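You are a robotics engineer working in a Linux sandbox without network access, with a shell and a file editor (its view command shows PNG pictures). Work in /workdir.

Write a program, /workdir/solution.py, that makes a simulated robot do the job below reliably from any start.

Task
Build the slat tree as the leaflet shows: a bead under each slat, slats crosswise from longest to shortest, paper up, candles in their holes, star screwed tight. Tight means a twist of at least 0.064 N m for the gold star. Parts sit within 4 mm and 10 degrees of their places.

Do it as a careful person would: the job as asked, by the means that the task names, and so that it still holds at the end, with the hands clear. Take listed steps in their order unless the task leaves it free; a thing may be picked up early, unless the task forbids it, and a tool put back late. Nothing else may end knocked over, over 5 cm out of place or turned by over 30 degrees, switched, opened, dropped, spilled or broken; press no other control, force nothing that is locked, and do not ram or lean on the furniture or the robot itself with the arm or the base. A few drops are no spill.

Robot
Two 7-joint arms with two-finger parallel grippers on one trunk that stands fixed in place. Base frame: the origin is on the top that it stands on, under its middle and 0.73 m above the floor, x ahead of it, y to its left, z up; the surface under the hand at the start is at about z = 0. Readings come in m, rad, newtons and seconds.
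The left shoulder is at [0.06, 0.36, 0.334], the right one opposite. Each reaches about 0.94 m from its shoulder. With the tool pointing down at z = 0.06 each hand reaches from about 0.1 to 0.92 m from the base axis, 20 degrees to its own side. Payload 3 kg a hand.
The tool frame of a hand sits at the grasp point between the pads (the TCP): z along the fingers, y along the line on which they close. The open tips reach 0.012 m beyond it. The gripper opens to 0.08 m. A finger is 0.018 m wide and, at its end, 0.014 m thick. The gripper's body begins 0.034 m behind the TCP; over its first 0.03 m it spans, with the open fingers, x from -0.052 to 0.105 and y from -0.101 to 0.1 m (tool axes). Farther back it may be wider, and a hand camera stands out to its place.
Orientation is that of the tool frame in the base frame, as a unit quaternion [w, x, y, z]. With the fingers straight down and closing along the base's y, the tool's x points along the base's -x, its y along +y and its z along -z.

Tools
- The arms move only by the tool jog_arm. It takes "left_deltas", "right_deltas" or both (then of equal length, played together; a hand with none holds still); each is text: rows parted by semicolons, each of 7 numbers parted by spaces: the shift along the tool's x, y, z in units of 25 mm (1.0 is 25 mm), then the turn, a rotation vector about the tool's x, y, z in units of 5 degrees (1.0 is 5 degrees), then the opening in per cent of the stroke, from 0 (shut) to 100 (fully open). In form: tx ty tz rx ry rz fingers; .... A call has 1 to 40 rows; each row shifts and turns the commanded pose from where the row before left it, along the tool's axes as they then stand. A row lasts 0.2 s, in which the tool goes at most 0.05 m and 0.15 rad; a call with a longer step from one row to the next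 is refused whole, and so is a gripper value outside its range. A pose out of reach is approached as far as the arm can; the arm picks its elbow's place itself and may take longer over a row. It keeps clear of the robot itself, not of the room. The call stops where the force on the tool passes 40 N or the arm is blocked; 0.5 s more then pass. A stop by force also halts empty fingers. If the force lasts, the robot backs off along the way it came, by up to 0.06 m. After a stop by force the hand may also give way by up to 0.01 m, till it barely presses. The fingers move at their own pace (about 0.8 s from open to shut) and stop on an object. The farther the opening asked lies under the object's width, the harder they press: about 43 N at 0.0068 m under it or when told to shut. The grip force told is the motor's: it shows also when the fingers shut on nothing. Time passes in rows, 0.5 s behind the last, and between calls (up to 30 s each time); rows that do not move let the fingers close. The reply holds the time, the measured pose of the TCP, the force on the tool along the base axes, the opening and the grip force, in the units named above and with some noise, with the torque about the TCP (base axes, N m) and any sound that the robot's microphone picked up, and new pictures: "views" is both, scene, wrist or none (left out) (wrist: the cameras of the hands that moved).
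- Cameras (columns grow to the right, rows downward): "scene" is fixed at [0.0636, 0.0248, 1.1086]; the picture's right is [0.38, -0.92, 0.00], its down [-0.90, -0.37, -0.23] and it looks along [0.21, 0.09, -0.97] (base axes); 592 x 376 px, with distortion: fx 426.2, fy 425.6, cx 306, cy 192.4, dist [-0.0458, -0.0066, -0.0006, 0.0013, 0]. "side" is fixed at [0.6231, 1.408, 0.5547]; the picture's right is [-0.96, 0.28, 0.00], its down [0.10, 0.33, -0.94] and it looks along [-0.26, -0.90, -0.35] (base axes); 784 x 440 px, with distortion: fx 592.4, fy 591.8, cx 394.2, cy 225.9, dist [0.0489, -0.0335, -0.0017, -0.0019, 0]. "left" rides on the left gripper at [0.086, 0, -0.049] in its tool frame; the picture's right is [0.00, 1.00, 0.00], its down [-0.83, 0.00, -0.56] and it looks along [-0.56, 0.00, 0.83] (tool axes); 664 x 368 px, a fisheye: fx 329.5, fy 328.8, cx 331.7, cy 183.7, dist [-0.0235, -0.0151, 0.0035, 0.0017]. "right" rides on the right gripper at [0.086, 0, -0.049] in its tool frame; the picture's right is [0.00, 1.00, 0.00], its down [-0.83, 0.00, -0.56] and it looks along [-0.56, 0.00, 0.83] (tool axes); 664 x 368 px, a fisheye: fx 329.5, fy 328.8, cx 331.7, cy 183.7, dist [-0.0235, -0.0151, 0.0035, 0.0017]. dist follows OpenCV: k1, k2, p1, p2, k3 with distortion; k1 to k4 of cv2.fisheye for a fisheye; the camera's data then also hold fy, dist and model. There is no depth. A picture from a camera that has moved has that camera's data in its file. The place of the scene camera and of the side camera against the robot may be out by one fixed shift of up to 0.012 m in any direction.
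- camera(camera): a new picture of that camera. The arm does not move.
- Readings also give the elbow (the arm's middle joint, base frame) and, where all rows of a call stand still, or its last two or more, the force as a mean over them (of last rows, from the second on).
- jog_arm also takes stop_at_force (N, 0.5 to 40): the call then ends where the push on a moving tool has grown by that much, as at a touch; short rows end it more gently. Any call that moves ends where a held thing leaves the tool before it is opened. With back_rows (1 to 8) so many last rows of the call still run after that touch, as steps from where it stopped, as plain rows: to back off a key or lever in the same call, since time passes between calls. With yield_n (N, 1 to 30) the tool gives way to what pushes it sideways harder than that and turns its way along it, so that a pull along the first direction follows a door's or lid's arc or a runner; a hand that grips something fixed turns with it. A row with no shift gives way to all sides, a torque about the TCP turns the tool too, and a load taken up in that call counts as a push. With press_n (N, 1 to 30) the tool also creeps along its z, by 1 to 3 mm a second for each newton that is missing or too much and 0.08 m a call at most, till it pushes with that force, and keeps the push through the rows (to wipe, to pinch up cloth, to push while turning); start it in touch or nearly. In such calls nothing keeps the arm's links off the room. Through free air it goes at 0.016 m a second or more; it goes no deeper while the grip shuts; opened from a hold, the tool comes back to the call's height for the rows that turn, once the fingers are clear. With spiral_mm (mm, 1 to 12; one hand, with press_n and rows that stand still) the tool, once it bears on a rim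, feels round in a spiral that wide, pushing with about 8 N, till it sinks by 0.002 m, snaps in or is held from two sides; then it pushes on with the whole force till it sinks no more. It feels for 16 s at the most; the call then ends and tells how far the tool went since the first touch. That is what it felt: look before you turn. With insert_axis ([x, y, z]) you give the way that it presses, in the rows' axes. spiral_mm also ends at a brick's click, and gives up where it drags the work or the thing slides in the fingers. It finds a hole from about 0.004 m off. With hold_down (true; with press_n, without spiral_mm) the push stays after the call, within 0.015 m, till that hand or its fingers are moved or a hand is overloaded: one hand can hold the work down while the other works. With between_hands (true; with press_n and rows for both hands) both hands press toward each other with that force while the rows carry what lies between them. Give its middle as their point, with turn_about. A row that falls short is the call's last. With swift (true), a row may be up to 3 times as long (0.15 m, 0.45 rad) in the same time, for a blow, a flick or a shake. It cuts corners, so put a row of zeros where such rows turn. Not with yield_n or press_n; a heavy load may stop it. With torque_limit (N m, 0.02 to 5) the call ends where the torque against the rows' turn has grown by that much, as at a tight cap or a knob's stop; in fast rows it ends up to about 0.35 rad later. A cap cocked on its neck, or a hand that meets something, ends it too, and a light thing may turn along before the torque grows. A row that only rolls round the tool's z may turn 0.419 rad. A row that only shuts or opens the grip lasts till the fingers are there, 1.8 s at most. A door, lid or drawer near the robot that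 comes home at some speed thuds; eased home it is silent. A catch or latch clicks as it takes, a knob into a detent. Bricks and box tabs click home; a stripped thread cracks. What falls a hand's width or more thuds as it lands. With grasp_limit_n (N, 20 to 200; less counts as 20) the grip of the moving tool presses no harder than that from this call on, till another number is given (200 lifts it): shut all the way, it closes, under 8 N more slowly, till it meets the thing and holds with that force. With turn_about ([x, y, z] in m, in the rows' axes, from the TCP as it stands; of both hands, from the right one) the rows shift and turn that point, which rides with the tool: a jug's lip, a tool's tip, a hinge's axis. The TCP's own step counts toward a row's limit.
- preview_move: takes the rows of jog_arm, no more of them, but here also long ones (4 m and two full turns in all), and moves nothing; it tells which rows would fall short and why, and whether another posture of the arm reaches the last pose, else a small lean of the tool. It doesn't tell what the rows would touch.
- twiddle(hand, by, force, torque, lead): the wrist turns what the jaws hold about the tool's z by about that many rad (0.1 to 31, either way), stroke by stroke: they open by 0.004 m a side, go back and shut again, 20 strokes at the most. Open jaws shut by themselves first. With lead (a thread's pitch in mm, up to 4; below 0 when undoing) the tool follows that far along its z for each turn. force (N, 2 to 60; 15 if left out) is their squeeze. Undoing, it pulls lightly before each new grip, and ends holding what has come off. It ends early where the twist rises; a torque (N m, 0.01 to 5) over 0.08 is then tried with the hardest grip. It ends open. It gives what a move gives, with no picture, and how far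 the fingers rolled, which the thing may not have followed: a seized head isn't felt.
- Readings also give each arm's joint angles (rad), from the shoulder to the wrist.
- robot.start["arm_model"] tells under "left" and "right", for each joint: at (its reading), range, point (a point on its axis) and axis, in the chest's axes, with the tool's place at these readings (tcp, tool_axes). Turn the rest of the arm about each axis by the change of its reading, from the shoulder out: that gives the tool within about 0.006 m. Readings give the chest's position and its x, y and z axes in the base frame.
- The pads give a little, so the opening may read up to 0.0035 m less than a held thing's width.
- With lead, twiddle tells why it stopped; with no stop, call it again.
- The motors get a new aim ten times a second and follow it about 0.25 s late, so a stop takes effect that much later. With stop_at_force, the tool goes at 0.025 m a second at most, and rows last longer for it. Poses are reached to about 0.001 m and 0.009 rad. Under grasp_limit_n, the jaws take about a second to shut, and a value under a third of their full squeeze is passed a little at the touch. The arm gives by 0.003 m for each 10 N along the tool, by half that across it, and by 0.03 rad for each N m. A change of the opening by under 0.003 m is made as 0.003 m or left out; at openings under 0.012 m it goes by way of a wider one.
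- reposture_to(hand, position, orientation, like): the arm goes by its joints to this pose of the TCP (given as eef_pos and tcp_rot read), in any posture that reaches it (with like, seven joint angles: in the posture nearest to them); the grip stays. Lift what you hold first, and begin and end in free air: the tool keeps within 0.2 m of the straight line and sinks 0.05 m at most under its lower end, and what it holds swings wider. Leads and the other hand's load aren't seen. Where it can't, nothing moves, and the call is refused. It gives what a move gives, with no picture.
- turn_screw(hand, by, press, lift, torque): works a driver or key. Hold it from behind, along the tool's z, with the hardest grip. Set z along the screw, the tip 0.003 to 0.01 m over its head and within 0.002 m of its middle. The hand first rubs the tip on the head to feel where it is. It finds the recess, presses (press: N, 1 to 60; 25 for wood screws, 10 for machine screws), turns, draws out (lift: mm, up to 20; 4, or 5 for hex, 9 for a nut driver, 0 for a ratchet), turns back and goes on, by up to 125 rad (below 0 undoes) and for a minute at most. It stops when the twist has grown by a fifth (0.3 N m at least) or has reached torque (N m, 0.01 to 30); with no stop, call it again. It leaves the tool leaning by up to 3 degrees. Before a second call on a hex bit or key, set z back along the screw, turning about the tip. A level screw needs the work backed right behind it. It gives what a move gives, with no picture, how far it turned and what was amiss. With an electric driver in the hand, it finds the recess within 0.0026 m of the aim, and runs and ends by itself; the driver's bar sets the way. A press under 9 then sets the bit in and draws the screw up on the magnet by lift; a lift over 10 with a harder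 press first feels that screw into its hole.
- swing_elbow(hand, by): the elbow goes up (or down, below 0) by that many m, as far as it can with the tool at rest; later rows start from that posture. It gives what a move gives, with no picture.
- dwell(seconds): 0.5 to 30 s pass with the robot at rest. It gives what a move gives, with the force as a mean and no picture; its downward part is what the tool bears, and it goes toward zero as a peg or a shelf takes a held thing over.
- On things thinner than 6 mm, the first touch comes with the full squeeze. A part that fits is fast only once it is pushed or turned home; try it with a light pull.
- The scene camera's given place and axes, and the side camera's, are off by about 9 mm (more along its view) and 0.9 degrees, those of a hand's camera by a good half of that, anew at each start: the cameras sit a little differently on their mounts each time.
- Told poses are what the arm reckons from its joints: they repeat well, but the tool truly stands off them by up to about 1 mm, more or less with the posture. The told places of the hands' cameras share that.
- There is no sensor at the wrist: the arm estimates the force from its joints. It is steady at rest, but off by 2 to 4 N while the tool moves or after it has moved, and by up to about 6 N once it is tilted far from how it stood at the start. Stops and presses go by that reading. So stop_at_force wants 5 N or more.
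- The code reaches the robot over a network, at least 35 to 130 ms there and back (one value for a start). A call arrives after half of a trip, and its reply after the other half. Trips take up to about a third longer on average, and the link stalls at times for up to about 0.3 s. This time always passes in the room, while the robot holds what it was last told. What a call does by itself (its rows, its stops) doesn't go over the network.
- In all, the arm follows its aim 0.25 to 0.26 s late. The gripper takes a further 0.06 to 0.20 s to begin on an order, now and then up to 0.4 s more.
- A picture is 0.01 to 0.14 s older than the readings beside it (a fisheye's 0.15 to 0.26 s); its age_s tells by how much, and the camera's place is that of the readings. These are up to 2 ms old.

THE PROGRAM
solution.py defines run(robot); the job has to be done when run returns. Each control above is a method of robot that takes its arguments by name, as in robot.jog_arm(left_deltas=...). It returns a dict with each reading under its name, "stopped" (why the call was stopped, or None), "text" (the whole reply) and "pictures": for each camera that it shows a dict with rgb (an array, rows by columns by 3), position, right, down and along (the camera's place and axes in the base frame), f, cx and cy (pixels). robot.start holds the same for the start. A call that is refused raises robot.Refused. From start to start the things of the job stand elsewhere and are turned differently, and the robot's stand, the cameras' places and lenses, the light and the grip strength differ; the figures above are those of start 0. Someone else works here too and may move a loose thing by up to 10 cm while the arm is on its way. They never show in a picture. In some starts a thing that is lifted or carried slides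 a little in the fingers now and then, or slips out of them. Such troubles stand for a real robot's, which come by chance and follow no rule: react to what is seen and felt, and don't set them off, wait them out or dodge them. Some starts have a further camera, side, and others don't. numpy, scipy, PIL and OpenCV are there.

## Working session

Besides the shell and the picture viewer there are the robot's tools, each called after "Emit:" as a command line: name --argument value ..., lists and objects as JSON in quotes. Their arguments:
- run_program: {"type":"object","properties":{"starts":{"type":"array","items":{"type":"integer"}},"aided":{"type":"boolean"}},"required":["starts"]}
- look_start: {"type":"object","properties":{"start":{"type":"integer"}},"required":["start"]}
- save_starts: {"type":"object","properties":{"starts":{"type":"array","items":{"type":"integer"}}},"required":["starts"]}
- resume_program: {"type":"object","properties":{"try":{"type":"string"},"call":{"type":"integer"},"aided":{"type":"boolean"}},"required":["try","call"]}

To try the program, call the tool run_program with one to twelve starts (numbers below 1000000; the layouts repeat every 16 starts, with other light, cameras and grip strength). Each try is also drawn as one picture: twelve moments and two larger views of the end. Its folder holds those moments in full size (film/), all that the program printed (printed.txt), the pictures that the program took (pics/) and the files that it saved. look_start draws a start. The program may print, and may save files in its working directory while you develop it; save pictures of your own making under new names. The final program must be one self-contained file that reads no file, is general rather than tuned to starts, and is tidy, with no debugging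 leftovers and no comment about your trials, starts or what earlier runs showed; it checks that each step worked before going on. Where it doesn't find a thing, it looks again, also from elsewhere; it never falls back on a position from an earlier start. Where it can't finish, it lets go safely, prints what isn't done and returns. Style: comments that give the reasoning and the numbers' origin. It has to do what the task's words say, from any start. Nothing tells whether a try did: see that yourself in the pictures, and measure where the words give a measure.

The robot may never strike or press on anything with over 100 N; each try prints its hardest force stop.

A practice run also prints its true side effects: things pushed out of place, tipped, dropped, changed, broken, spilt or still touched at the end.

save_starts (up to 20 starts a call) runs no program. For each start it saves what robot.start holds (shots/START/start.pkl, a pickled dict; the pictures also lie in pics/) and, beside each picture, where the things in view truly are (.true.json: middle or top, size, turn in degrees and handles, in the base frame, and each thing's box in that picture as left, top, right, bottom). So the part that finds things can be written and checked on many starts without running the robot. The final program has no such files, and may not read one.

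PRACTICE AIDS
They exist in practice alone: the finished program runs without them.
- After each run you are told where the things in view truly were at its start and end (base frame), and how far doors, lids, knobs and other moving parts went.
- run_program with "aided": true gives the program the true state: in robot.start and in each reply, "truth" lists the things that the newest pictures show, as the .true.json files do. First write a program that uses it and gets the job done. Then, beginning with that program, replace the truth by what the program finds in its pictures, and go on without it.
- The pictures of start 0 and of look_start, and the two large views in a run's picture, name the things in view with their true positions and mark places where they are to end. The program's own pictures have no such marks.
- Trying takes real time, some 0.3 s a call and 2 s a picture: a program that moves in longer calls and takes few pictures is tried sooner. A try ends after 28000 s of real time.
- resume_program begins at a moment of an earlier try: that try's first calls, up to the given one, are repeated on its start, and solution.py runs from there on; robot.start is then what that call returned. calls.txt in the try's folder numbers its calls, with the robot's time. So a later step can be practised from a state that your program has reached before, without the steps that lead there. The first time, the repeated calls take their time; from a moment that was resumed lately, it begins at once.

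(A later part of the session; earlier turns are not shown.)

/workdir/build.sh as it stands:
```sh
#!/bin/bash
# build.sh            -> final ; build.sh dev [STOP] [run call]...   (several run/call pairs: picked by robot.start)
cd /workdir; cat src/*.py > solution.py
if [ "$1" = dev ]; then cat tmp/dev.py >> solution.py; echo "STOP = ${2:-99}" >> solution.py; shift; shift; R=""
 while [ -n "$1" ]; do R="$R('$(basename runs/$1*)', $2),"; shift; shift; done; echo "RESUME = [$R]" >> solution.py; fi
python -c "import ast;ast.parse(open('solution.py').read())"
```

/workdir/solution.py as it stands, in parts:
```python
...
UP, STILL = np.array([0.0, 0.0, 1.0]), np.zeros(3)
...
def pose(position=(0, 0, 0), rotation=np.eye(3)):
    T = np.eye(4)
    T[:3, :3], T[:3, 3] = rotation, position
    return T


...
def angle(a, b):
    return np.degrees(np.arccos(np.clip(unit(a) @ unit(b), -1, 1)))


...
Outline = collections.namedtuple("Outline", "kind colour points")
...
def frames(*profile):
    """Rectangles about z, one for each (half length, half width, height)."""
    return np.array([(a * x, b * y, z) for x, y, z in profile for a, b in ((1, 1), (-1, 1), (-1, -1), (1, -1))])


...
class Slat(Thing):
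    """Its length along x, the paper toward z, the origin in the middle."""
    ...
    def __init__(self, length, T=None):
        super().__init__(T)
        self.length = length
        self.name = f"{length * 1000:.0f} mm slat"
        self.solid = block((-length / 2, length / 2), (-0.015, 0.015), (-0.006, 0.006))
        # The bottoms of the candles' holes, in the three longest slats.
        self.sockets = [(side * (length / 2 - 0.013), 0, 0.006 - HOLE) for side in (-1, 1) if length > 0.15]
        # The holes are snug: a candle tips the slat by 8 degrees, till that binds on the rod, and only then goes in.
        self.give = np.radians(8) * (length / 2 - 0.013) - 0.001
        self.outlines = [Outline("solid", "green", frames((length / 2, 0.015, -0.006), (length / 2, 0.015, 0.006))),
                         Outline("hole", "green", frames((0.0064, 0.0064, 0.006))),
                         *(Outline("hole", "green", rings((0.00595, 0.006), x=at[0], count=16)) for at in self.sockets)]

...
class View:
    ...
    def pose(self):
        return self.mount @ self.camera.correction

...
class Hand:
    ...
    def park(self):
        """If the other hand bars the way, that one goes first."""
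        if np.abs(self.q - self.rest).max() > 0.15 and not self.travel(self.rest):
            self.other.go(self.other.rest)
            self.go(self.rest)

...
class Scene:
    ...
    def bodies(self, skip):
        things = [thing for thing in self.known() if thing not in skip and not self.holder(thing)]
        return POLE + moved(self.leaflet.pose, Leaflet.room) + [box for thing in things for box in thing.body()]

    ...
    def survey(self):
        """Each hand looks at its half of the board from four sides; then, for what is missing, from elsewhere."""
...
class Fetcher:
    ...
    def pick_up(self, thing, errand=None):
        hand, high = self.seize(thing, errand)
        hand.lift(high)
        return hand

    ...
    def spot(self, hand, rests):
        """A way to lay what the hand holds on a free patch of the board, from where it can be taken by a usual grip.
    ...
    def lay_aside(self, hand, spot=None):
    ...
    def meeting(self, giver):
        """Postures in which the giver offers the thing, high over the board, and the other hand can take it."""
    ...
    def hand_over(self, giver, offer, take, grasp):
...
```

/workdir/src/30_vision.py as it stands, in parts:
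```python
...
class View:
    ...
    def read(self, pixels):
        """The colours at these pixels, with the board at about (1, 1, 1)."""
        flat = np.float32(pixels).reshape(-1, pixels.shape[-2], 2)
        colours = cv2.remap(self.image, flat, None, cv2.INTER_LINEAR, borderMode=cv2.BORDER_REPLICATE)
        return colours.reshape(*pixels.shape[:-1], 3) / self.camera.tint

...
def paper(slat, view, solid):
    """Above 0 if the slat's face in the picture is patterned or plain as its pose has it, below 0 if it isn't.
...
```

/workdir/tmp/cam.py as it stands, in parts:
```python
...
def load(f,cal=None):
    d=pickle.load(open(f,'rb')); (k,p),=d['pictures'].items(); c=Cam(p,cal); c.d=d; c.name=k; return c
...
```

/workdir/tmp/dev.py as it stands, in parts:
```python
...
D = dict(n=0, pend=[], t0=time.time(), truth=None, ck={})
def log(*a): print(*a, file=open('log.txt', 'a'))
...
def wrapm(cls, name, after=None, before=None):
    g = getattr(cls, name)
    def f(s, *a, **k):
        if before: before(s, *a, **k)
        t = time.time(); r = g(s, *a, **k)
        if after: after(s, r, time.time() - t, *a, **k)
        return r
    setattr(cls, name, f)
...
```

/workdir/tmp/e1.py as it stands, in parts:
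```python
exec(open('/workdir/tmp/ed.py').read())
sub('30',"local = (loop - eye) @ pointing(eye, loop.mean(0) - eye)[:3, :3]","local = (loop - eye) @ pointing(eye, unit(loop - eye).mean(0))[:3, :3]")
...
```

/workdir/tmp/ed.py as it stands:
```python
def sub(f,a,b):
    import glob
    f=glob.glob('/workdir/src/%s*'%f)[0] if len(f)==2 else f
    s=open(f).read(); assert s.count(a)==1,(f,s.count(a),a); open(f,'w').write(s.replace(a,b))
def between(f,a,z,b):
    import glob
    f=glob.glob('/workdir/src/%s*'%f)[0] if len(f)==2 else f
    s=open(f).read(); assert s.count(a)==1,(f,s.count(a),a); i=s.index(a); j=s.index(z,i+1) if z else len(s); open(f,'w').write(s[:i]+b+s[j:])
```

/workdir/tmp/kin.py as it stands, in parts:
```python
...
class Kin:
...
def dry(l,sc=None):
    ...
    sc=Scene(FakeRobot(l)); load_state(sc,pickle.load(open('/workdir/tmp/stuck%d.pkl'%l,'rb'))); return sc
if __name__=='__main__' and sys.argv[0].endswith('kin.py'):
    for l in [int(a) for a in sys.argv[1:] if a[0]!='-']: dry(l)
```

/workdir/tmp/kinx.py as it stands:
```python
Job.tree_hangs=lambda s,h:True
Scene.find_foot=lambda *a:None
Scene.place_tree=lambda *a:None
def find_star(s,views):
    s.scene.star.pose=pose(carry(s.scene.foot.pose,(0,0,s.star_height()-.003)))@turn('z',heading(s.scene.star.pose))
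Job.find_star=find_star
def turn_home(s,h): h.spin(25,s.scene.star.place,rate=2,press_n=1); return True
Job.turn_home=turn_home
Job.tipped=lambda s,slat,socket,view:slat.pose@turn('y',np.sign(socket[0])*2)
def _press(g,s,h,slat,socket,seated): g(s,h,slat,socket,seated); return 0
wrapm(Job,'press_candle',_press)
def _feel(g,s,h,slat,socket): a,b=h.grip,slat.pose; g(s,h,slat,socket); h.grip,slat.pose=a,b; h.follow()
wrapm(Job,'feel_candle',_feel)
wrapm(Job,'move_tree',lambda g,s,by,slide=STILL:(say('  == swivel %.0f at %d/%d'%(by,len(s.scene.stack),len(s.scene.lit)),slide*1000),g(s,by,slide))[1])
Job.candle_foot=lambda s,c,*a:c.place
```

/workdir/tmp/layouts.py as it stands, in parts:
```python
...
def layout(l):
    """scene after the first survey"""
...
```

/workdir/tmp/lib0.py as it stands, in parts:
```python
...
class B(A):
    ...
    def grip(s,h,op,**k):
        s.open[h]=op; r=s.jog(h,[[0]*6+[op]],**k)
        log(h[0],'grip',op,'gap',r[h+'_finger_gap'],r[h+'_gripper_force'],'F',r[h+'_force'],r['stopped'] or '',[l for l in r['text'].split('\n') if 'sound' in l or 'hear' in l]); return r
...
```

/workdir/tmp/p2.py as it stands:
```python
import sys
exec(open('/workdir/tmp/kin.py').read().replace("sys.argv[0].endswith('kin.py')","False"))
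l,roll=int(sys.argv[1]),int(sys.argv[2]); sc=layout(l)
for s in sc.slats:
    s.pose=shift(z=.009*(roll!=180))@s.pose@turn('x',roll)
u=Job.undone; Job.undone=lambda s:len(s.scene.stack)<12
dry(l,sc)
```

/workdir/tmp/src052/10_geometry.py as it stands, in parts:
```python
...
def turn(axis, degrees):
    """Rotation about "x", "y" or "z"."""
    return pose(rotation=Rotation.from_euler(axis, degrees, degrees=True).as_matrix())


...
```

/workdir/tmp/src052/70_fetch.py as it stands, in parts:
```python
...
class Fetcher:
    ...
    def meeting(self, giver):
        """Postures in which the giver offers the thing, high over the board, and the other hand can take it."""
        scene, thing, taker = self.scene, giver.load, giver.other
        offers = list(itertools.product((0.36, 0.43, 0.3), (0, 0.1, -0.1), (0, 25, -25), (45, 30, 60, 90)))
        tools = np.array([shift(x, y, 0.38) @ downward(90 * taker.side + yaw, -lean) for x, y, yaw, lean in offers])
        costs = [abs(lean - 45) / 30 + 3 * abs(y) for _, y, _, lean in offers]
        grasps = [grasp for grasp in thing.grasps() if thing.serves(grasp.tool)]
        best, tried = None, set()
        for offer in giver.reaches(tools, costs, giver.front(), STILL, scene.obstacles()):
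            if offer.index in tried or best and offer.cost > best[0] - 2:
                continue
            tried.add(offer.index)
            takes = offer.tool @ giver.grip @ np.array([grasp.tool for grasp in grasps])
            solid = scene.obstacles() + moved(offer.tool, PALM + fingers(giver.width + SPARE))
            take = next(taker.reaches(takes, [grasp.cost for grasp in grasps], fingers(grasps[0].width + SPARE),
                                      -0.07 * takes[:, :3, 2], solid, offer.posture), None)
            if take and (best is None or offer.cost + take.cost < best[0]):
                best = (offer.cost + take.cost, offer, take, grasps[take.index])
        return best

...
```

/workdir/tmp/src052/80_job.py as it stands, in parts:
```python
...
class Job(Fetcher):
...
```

```bash
cd /workdir && python - <<'E'
exec(open('tmp/ed.py').read())
sub('70','''        costs = [abs(lean - 45) / 30 + 3 * abs(y) for _, y, _, lean in offers]
''','''        tools = tools @ turn("z", 90 * round(giver.grip[1, 2]))  # a slat taken on its edge has to face the other hand
        costs = [abs(lean - 45) / 30 + 3 * abs(y) for _, y, _, lean in offers]
''')
E
export OMP_NUM_THREADS=1 OPENBLAS_NUM_THREADS=1
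(timeout 550 python tmp/p2.py 12 -90 -v > tmp/o1.txt 2>&1 &  timeout 550 python tmp/p2.py 12 90 -v > tmp/o2.txt 2>&1; wait); cat tmp/o1.txt tmp/o2.txt
```

```text
STEP 0 0 cpu 0
  take bead r lean 0 cost 0.0
STEP 1 0 cpu 2
  take 230 mm slat l lean 0 cost 6.0
  == hand_over 230 mm slat
  take 230 mm slat r lean 47 cost 1.0
STEP 2 0 cpu 15
  take bead r lean 0 cost 0.0
STEP 3 0 cpu 16
  take 200 mm slat l lean 30 cost 8.0
  == hand_over 200 mm slat
  take 200 mm slat r lean 45 cost 0.0
STEP 4 0 cpu 23
  take bead r lean 0 cost 0.0
STEP 5 0 cpu 24
  take 170 mm slat l lean 0 cost 6.0
  == hand_over 170 mm slat
  take 170 mm slat r lean 47 cost 1.0
STEP 6 0 cpu 36
  take bead r lean 11 cost 2.6
STEP 7 0 cpu 38
  take 140 mm slat l lean 40 cost 9.0
  == hand_over 140 mm slat
  take 140 mm slat r lean 56 cost 1.0
STEP 8 0 cpu 44
  take bead l lean 1 cost 0.5
STEP 9 0 cpu 47
  take 110 mm slat r lean 0 cost 6.3
  == hand_over 110 mm slat
  take 110 mm slat l lean 49 cost 1.5
STEP 10 0 cpu 60
  take bead r lean 7 cost 0.0
STEP 11 0 cpu 62
  take 80 mm slat l lean 15 cost 7.9
  == hand_over 80 mm slat
  take 80 mm slat r lean 45 cost 0.9
12 t=551 cpu=76 take 230 mm slat l lean 0 cost 6.0|== hand_over 230 mm slat|take 200 mm slat l lean 30 cost 8.0|== hand_over 200 mm slat|take 170 mm slat l lean 0 cost 6.0|== hand_over 170 mm slat|take 140 mm slat l lean 40 cost 9.0|== hand_over 140 mm slat|take 110 mm slat r lean 0 cost 6.3|== hand_over 110 mm slat|take 80 mm slat l lean 15 cost 7.9|== hand_over 80 mm slat
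STEP 0 0 cpu 0
  take bead r lean 0 cost 0.0
STEP 1 0 cpu 2
  take 230 mm slat l lean 0 cost 6.0
  == hand_over 230 mm slat
  take 230 mm slat r lean 47 cost 1.0
STEP 2 0 cpu 30
  take bead r lean 0 cost 0.0
STEP 3 0 cpu 32
  take 200 mm slat l lean 30 cost 8.0
  == hand_over 200 mm slat
  take 200 mm slat r lean 45 cost 0.0
STEP 4 0 cpu 48
  take bead r lean 0 cost 0.0
STEP 5 0 cpu 49
  take 170 mm slat l lean 0 cost 6.0
  == hand_over 170 mm slat
  take 170 mm slat r lean 47 cost 1.0
STEP 6 0 cpu 77
  take bead r lean 11 cost 2.6
STEP 7 0 cpu 79
  take 140 mm slat l lean 40 cost 9.0
  == hand_over 140 mm slat
  take 140 mm slat r lean 45 cost 0.8
STEP 8 0 cpu 86
  take bead l lean 1 cost 0.5
STEP 9 0 cpu 89
  take 110 mm slat r lean 0 cost 6.3
  == hand_over 110 mm slat
  take 110 mm slat l lean 49 cost 1.5
STEP 10 0 cpu 106
  take bead r lean 7 cost 0.0
STEP 11 0 cpu 108
  take 80 mm slat l lean 15 cost 7.9
  == hand_over 80 mm slat
  take 80 mm slat r lean 45 cost 0.9
12 t=547 cpu=148 take 230 mm slat l lean 0 cost 6.0|== hand_over 230 mm slat|take 200 mm slat l lean 30 cost 8.0|== hand_over 200 mm slat|take 170 mm slat l lean 0 cost 6.0|== hand_over 170 mm slat|take 140 mm slat l lean 40 cost 9.0|== hand_over 140 mm slat|take 110 mm slat r lean 0 cost 6.3|== hand_over 110 mm slat|take 80 mm slat l lean 15 cost 7.9|== hand_over 80 mm slat
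```

```bash
cd /workdir && python - <<'E'
exec(open('tmp/ed.py').read())
sub('20','''                         Outline("hole", "green", frames((0.0064, 0.0064, 0.006))),
''','''                         *(Outline("hole", "green", frames((0.0064, 0.0064, 0.006 * up))[::up]) for up in (1, -1)),
''')
E
cat > tmp/flip.py <<'E'

def overturn(job, slat, roll):
    hand = job.pick_up(slat)
    slat.serves = lambda g: angle((turn('x', -roll) @ g)[:3, 2], -UP) < 42
    if roll == 90:
        global round
        round = lambda v: __builtins__['round'](hand.grip[1, 1]) * SIGN if isinstance(__builtins__, dict) else __builtins__.round(hand.grip[1, 1]) * SIGN
    try:
        m = job.meeting(hand)
    finally:
        globals().pop('round', None); del slat.serves
    hand = job.hand_over(hand, *m[1:])
    job.lay_aside(hand, job.spot(hand, [Slat.rests[1 + (roll == 180)]]))
SIGN = -1
def flips(job):
    if D.get('flipped') or RESUME: return
    D['flipped'] = True
    k = int(abs(job.scene.robot.start['left_eef_pos'][0]) * 1e4) % 2
    for i, roll in [((0, 180), (1, 90), (4, 180)), ((0, 90), (1, 180), (3, 180))][k]:
        try:
            log('OVERTURN', i, roll); overturn(job, job.scene.slats[i], roll)
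        except Trouble as e:
            log('could not', e)
            for h in job.scene.hands:
                if h.load: job.lay_aside(h)
            job.scene.survey()
    for h in job.scene.hands: h.park()
    for s in job.scene.slats: s.pose = None
    job.scene.survey()
    log('UPS', [None if s.pose is None else s.pose[:3, 2].round(1).tolist() for s in job.scene.slats])
wrapm(Job, 'step', before=flips)
wrapm(Scene, 'mistaken', lambda s, r, dt, t, views: t in s.slats and log('     paper', t.name, r, t.pose[:3, 2], np.round([paper(t, v, s.bodies([t])) for v in views], 2).tolist()))
E
./build.sh dev 12 && cat tmp/flip.py >> solution.py && awk 'length>120' src/*.py; python - <<'E'
import pickle,glob
for l in range(16):
    s=pickle.load(open(f'/workdir/shots/{l}/start.pkl','rb')); print(l,int(abs(s['left_eef_pos'][0])*1e4)%2,end=' | ')
E
```

```text
0 1 | 1 0 | 2 0 | 3 0 | 4 0 | 5 0 | 6 0 | 7 1 | 8 0 | 9 1 | 10 1 | 11 0 | 12 1 | 13 1 | 14 0 | 15 0 | 
```

```bash
cd /workdir && cat > tmp/p3.py <<'E'
import sys
exec(open('/workdir/tmp/kin.py').read().replace("sys.argv[0].endswith('kin.py')","False"))
s=open('/workdir/tmp/flip.py').read(); exec(s[:s.index('def flips')])
l=int(sys.argv[1]); sc=layout(l); sc.robot=Kin(sc); job=Job(sc); job.home=sc.foot.pose
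for i,roll in [((0, 180), (1, 90), (4, 180)), ((0, 90), (1, 180), (3, 180))][int(sys.argv[2])]:
    overturn(job,sc.slats[i],roll); print(sc.slats[i].pose[:3,2],time.process_time())
u=Job.undone; Job.undone=lambda s:len(s.scene.stack)<12
dry(l,sc)
E
export OMP_NUM_THREADS=1 OPENBLAS_NUM_THREADS=1
(timeout 550 python tmp/p3.py 12 1 -v > tmp/o1.txt 2>&1 &  timeout 550 python tmp/p3.py 3 0 -v > tmp/o2.txt 2>&1; wait); cut -c1-200 tmp/o1.txt tmp/o2.txt
```

```text
  take 230 mm slat l lean 0 cost 0.0
  == hand_over 230 mm slat
  take 230 mm slat r lean 47 cost 7.0
  == laid 230 mm slat [-190.31  269.76   15.1 ]
[-1. -0.  0.] 29.250983582
  take 200 mm slat l lean 30 cost 2.6
  == hand_over 200 mm slat
  take 200 mm slat r lean 105 cost 6.0
  == laid 200 mm slat [  80.4  -329.91    6.07]
[-0.  0. -1.] 72.84188797
  take 140 mm slat l lean 40 cost 4.8
  == hand_over 140 mm slat
  take 140 mm slat r lean 95 cost 6.0
  == laid 140 mm slat [-249.67 -270.31    6.11]
[-0.  0. -1.] 106.478360319
STEP 0 0 cpu 0
  take bead r lean 0 cost 0.0
STEP 1 0 cpu 2
  take 230 mm slat l lean 0 cost 6.0
  == hand_over 230 mm slat
  take 230 mm slat r lean 47 cost 1.0
STEP 2 0 cpu 13
  take bead r lean 0 cost 0.0
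STEP 3 0 cpu 15
  take 200 mm slat l lean 0 cost 6.0
  == hand_over 200 mm slat
  take 200 mm slat r lean 135 cost 0.0
STEP 4 0 cpu 23
  take bead r lean 0 cost 0.0
STEP 5 0 cpu 25
  take 170 mm slat l lean 0 cost 0.6
STEP 6 0 cpu 26
  take bead l lean 11 cost 2.6
STEP 7 0 cpu 28
  take 140 mm slat l lean 0 cost 6.0
  == hand_over 140 mm slat
  take 140 mm slat r lean 135 cost 0.0
STEP 8 0 cpu 34
  take bead l lean 1 cost 0.5
STEP 9 0 cpu 37
  take 110 mm slat r lean 0 cost 0.0
STEP 10 0 cpu 38
  take bead r lean 7 cost 0.0
STEP 11 0 cpu 40
  take 80 mm slat l lean 0 cost 0.0
12 t=479 cpu=43 take 230 mm slat l lean 0 cost 6.0|== hand_over 230 mm slat|take 200 mm slat l lean 0 cost 6.0|== hand_over 200 mm slat|take 140 mm slat l lean 0 cost 6.0|== hand_over 140 mm slat
  take 230 mm slat r lean 0 cost 0.0
  == hand_over 230 mm slat
  take 230 mm slat l lean 135 cost 6.0
  == laid 230 mm slat [-190.15  239.88    6.1 ]
[-0.  0. -1.] 42.852592832
  take 200 mm slat r lean 0 cost 0.0
  == hand_over 200 mm slat
  take 200 mm slat l lean 47 cost 7.0
  == laid 200 mm slat [-280.14  239.81   15.08]
[-1. -0.  0.] 84.589525866
  take 110 mm slat r lean 6 cost 2.2
  == hand_over 110 mm slat
  take 110 mm slat l lean 120 cost 6.3
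  == laid 110 mm slat [-249.85 -240.16    6.05]
[-0.  0. -1.] 110.432260782
STEP 0 0 cpu 0
  take bead r lean 0 cost 0.0
STEP 1 0 cpu 10
  take star l lean 7 cost 0.0
  == laid star [ 49.8  330.02  12.28]
  take 230 mm slat r lean 0 cost 6.0
  == hand_over 230 mm slat
  take 230 mm slat l lean 135 cost 0.0
STEP 2 0 cpu 34
  take bead l lean 0 cost 0.0
STEP 3 0 cpu 36
  take 200 mm slat r lean 0 cost 6.0
  == hand_over 200 mm slat
  take 200 mm slat l lean 47 cost 1.0
STEP 4 0 cpu 84
  take bead r lean 8 cost 0.5
STEP 5 0 cpu 95
  take 170 mm slat r lean 0 cost 0.0
STEP 6 0 cpu 96
  take bead l lean 22 cost 2.1
STEP 7 0 cpu 117
  take 140 mm slat l lean 30 cost 2.0
STEP 8 0 cpu 124
  take bead r lean 0 cost 0.0
STEP 9 0 cpu 144
  take 110 mm slat l lean 0 cost 6.3
  == hand_over 110 mm slat
  take 110 mm slat r lean 135 cost 0.0
STEP 10 0 cpu 187
  take bead r lean 0 cost 0.0
STEP 11 0 cpu 195
  take 80 mm slat r lean 0 cost 0.0
3 t=516 cpu=197 == laid star [ 49.8 330.02 12.28]|take 230 mm slat r lean 0 cost 6.0|== hand_over 230 mm slat|take 200 mm slat r lean 0 cost 6.0|== hand_over 200 mm slat|take 110 mm slat l lean 0 cost
```

Emit:
run_program --starts '[108,99,96,118]' --aided true

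```text
start 108: the program ran to its end; ended at 1146 s after 537 calls; force stops 0; side effects: none; picture: runs/052_start108/film.png
truly, at the start (base frame, m): red spacer bead middle [0.405, 0.082, 0.017], turned -78.0 degrees; longest tree slat middle [0.374, 0.45, 0.015], turned -90.0 degrees; red spacer bead middle [0.177, -0.022, 0.013], turned 56.0 degrees; extra long tree slat middle [0.244, 0.445, 0.015], turned -90.0 degrees; red spacer bead middle [0.399, -0.253, 0.017], turned -79.0 degrees; long tree slat middle [0.451, 0.425, 0.015], turned 88.0 degrees; red spacer bead middle [0.277, 0.048, 0.017], turned 173.0 degrees; medium tree slat middle [0.186, 0.412, 0.015], turned -81.0 degrees; red spacer bead middle [0.185, -0.164, 0.017], turned -95.0 degrees; short tree slat middle [0.498, -0.153, 0.015], turned 26.0 degrees; red spacer bead middle [0.344, -0.03, 0.017], turned 18.0 degrees; shortest tree slat middle [0.566, 0.476, 0.015], turned 89.0 degrees; wooden peg candle middle [0.404, 0.02, 0.034], turned -90.0 degrees; wooden peg candle middle [0.404, -0.022, 0.034], turned -90.0 degrees; wooden peg candle middle [0.404, -0.064, 0.034], turned -90.0 degrees; wooden peg candle middle [0.404, -0.106, 0.034], turned -90.0 degrees
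truly, at the end (base frame, m): red spacer bead middle [0.359, 0.18, 0.052], turned -109.0 degrees; longest tree slat middle [0.359, 0.18, 0.066], turned 93.0 degrees; red spacer bead middle [0.36, 0.18, 0.133], turned 50.0 degrees; extra long tree slat middle [0.359, 0.18, 0.093], turned 2.0 degrees; red spacer bead middle [0.36, 0.18, 0.187], turned -117.0 degrees; long tree slat middle [0.359, 0.18, 0.119], turned -89.0 degrees; red spacer bead middle [0.359, 0.18, 0.079], turned 152.0 degrees; medium tree slat middle [0.359, 0.18, 0.146], turned -178.0 degrees; red spacer bead middle [0.36, 0.18, 0.16], turned -44.0 degrees; short tree slat middle [0.359, 0.18, 0.173], turned -90.0 degrees; red spacer bead middle [0.359, 0.179, 0.106], turned 56.0 degrees; shortest tree slat middle [0.36, 0.18, 0.2], turned 0.0 degrees; wooden peg candle middle [0.404, 0.02, 0.034], turned -90.0 degrees; wooden peg candle middle [0.404, -0.022, 0.034], turned -90.0 degrees; wooden peg candle middle [0.404, -0.064, 0.034], turned -90.0 degrees; wooden peg candle middle [0.404, -0.106, 0.034], turned -90.0 degrees

start 99: the program ran to its end; ended at 2452 s after 858 calls; force stops 0; side effects: none; picture: runs/052_start99/film.png
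truly, at the start (base frame, m): red spacer bead middle [0.194, -0.149, 0.017], turned 105.0 degrees; longest tree slat middle [0.374, 0.25, 0.015], turned -90.0 degrees; red spacer bead middle [0.203, -0.087, 0.017], turned -46.0 degrees; extra long tree slat middle [0.254, 0.196, 0.015], turned 93.0 degrees; red spacer bead middle [0.511, -0.409, 0.017], turned -21.0 degrees; long tree slat middle [0.439, 0.24, 0.015], turned -90.0 degrees; red spacer bead middle [0.424, -0.452, 0.017], turned 129.0 degrees; medium tree slat middle [0.133, 0.181, 0.006], turned 91.0 degrees; red spacer bead middle [0.543, -0.287, 0.017], turned 101.0 degrees; short tree slat middle [0.456, -0.186, 0.015], turned -88.0 degrees; red spacer bead middle [0.245, -0.414, 0.017], turned -178.0 degrees; shortest tree slat middle [0.513, 0.268, 0.015], turned 126.0 degrees; wooden peg candle middle [0.404, -0.18, 0.034], turned -90.0 degrees; wooden peg candle middle [0.404, -0.222, 0.034], turned -90.0 degrees; wooden peg candle middle [0.404, -0.264, 0.034], turned -90.0 degrees; wooden peg candle middle [0.404, -0.306, 0.034], turned -90.0 degrees
truly, at the end (base frame, m): red spacer bead middle [0.359, -0.02, 0.079], turned -173.0 degrees; longest tree slat middle [0.359, -0.02, 0.066], turned -91.0 degrees; red spacer bead middle [0.358, -0.02, 0.052], turned -81.0 degrees; extra long tree slat middle [0.249, 0.221, 0.024], turned 90.0 degrees; red spacer bead middle [0.511, -0.409, 0.017], turned -21.0 degrees; long tree slat middle [0.439, 0.24, 0.015], turned -90.0 degrees; red spacer bead middle [0.424, -0.452, 0.017], turned 129.0 degrees; medium tree slat middle [0.133, 0.181, 0.006], turned 91.0 degrees; red spacer bead middle [0.543, -0.287, 0.017], turned 101.0 degrees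; short tree slat middle [0.608, -0.381, 0.015], turned -45.0 degrees; red spacer bead middle [0.245, -0.414, 0.017], turned -178.0 degrees; shortest tree slat middle [0.513, 0.268, 0.015], turned 126.0 degrees; wooden peg candle middle [0.404, -0.18, 0.034], turned -90.0 degrees; wooden peg candle middle [0.404, -0.222, 0.034], turned -90.0 degrees; wooden peg candle middle [0.404, -0.264, 0.034], turned -90.0 degrees; wooden peg candle middle [0.404, -0.306, 0.034], turned -90.0 degrees
Looking again: no 200 mm slat is to be seen
Looking again: no 200 mm slat is to be seen
Looking again: no 200 mm slat is to be seen
Looking again: no 200 mm slat is to be seen
Looking again: no 200 mm slat is to be seen
Looking again: no 200 mm slat is to be seen
Looking again: no 200 mm slat is to be seen
Looking again: no 200 mm slat is to be seen
Not done: 9 beads and slats aren't on the rod; 6 candles aren't in their holes; the star isn't screwed tight

start 96: the program ran to its end; ended at 1593 s after 660 calls; force stops 0; side effects: none; picture: runs/052_start96/film.png
truly, at the start (base frame, m): red spacer bead middle [0.317, 0.059, 0.017], turned -56.0 degrees; longest tree slat middle [0.374, 0.5, 0.015], turned -90.0 degrees; red spacer bead middle [0.173, 0.044, 0.012], turned 54.0 degrees; extra long tree slat middle [0.173, 0.491, 0.013], turned 82.0 degrees; red spacer bead middle [0.389, 0.136, 0.017], turned 84.0 degrees; long tree slat middle [0.439, 0.49, 0.015], turned -90.0 degrees; red spacer bead middle [0.175, 0.149, 0.013], turned -88.0 degrees; medium tree slat middle [0.322, 0.551, 0.015], turned -97.0 degrees; red spacer bead middle [0.25, -0.069, 0.017], turned -70.0 degrees; short tree slat middle [0.265, -0.199, 0.015], turned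 127.0 degrees; red spacer bead middle [0.48, 0.111, 0.017], turned -25.0 degrees; shortest tree slat middle [0.53, 0.531, 0.015], turned 132.0 degrees; wooden peg candle middle [0.404, 0.07, 0.034], turned -90.0 degrees; wooden peg candle middle [0.404, 0.028, 0.034], turned -90.0 degrees; wooden peg candle middle [0.404, -0.014, 0.034], turned -90.0 degrees; wooden peg candle middle [0.404, -0.056, 0.034], turned -90.0 degrees
truly, at the end (base frame, m): red spacer bead middle [0.359, 0.23, 0.106], turned -87.0 degrees; longest tree slat middle [0.359, 0.23, 0.066], turned -89.0 degrees; red spacer bead middle [0.359, 0.231, 0.16], turned 48.0 degrees; extra long tree slat middle [0.359, 0.23, 0.093], turned -1.0 degrees; red spacer bead middle [0.359, 0.23, 0.052], turned 75.0 degrees; long tree slat middle [0.359, 0.23, 0.119], turned -91.0 degrees; red spacer bead middle [0.36, 0.23, 0.133], turned -106.0 degrees; medium tree slat middle [0.359, 0.23, 0.146], turned 179.0 degrees; red spacer bead middle [0.359, 0.23, 0.187], turned -69.0 degrees; short tree slat middle [0.359, 0.23, 0.173], turned 89.0 degrees; red spacer bead middle [0.359, 0.231, 0.079], turned 4.0 degrees; shortest tree slat middle [0.359, 0.23, 0.2], turned 179.0 degrees; wooden peg candle middle [0.404, 0.07, 0.034], turned -90.0 degrees; wooden peg candle middle [0.404, 0.028, 0.034], turned -90.0 degrees; wooden peg candle middle [0.404, -0.014, 0.034], turned -90.0 degrees; wooden peg candle middle [0.404, -0.056, 0.034], turned -90.0 degrees
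Looking again: no 200 mm slat is to be seen
Looking again: no 200 mm slat is to be seen

start 118: the program ran to its end; ended at 1073 s after 506 calls; force stops 0; side effects: none; picture: runs/052_start118/film.png
truly, at the start (base frame, m): red spacer bead middle [0.168, 0.086, 0.017], turned -70.0 degrees; longest tree slat middle [0.324, 0.5, 0.015], turned -90.0 degrees; red spacer bead middle [0.234, -0.219, 0.012], turned 169.0 degrees; extra long tree slat middle [0.105, 0.481, 0.013], turned -12.0 degrees; red spacer bead middle [0.305, 0.085, 0.017], turned -146.0 degrees; long tree slat middle [0.389, 0.49, 0.015], turned -90.0 degrees; red spacer bead middle [0.447, -0.166, 0.017], turned 67.0 degrees; medium tree slat middle [0.251, 0.439, 0.015], turned 85.0 degrees; red spacer bead middle [0.214, 0.2, 0.017], turned -15.0 degrees; short tree slat middle [0.326, -0.221, 0.013], turned 139.0 degrees; red spacer bead middle [0.139, -0.069, 0.017], turned -162.0 degrees; shortest tree slat middle [0.49, 0.512, 0.015], turned -82.0 degrees; wooden peg candle middle [0.354, 0.07, 0.034], turned -90.0 degrees; wooden peg candle middle [0.354, 0.028, 0.034], turned -90.0 degrees; wooden peg candle middle [0.354, -0.014, 0.034], turned -90.0 degrees; wooden peg candle middle [0.354, -0.056, 0.034], turned -90.0 degrees
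truly, at the end (base frame, m): red spacer bead middle [0.309, 0.231, 0.106], turned -135.0 degrees; longest tree slat middle [0.309, 0.23, 0.066], turned 90.0 degrees; red spacer bead middle [0.309, 0.23, 0.187], turned 7.0 degrees; extra long tree slat middle [0.309, 0.23, 0.093], turned 0.0 degrees; red spacer bead middle [0.308, 0.231, 0.079], turned 3.0 degrees; long tree slat middle [0.309, 0.23, 0.119], turned 90.0 degrees; red spacer bead middle [0.308, 0.229, 0.16], turned 137.0 degrees; medium tree slat middle [0.309, 0.23, 0.146], turned 0.0 degrees; red spacer bead middle [0.309, 0.23, 0.052], turned -42.0 degrees; short tree slat middle [0.309, 0.23, 0.173], turned 90.0 degrees; red spacer bead middle [0.31, 0.23, 0.133], turned -96.0 degrees; shortest tree slat middle [0.309, 0.23, 0.2], turned 180.0 degrees; wooden peg candle middle [0.354, 0.07, 0.034], turned -90.0 degrees; wooden peg candle middle [0.354, 0.028, 0.034], turned -90.0 degrees; wooden peg candle middle [0.354, -0.014, 0.034], turned -90.0 degrees; wooden peg candle middle [0.354, -0.056, 0.034], turned -90.0 degrees
```

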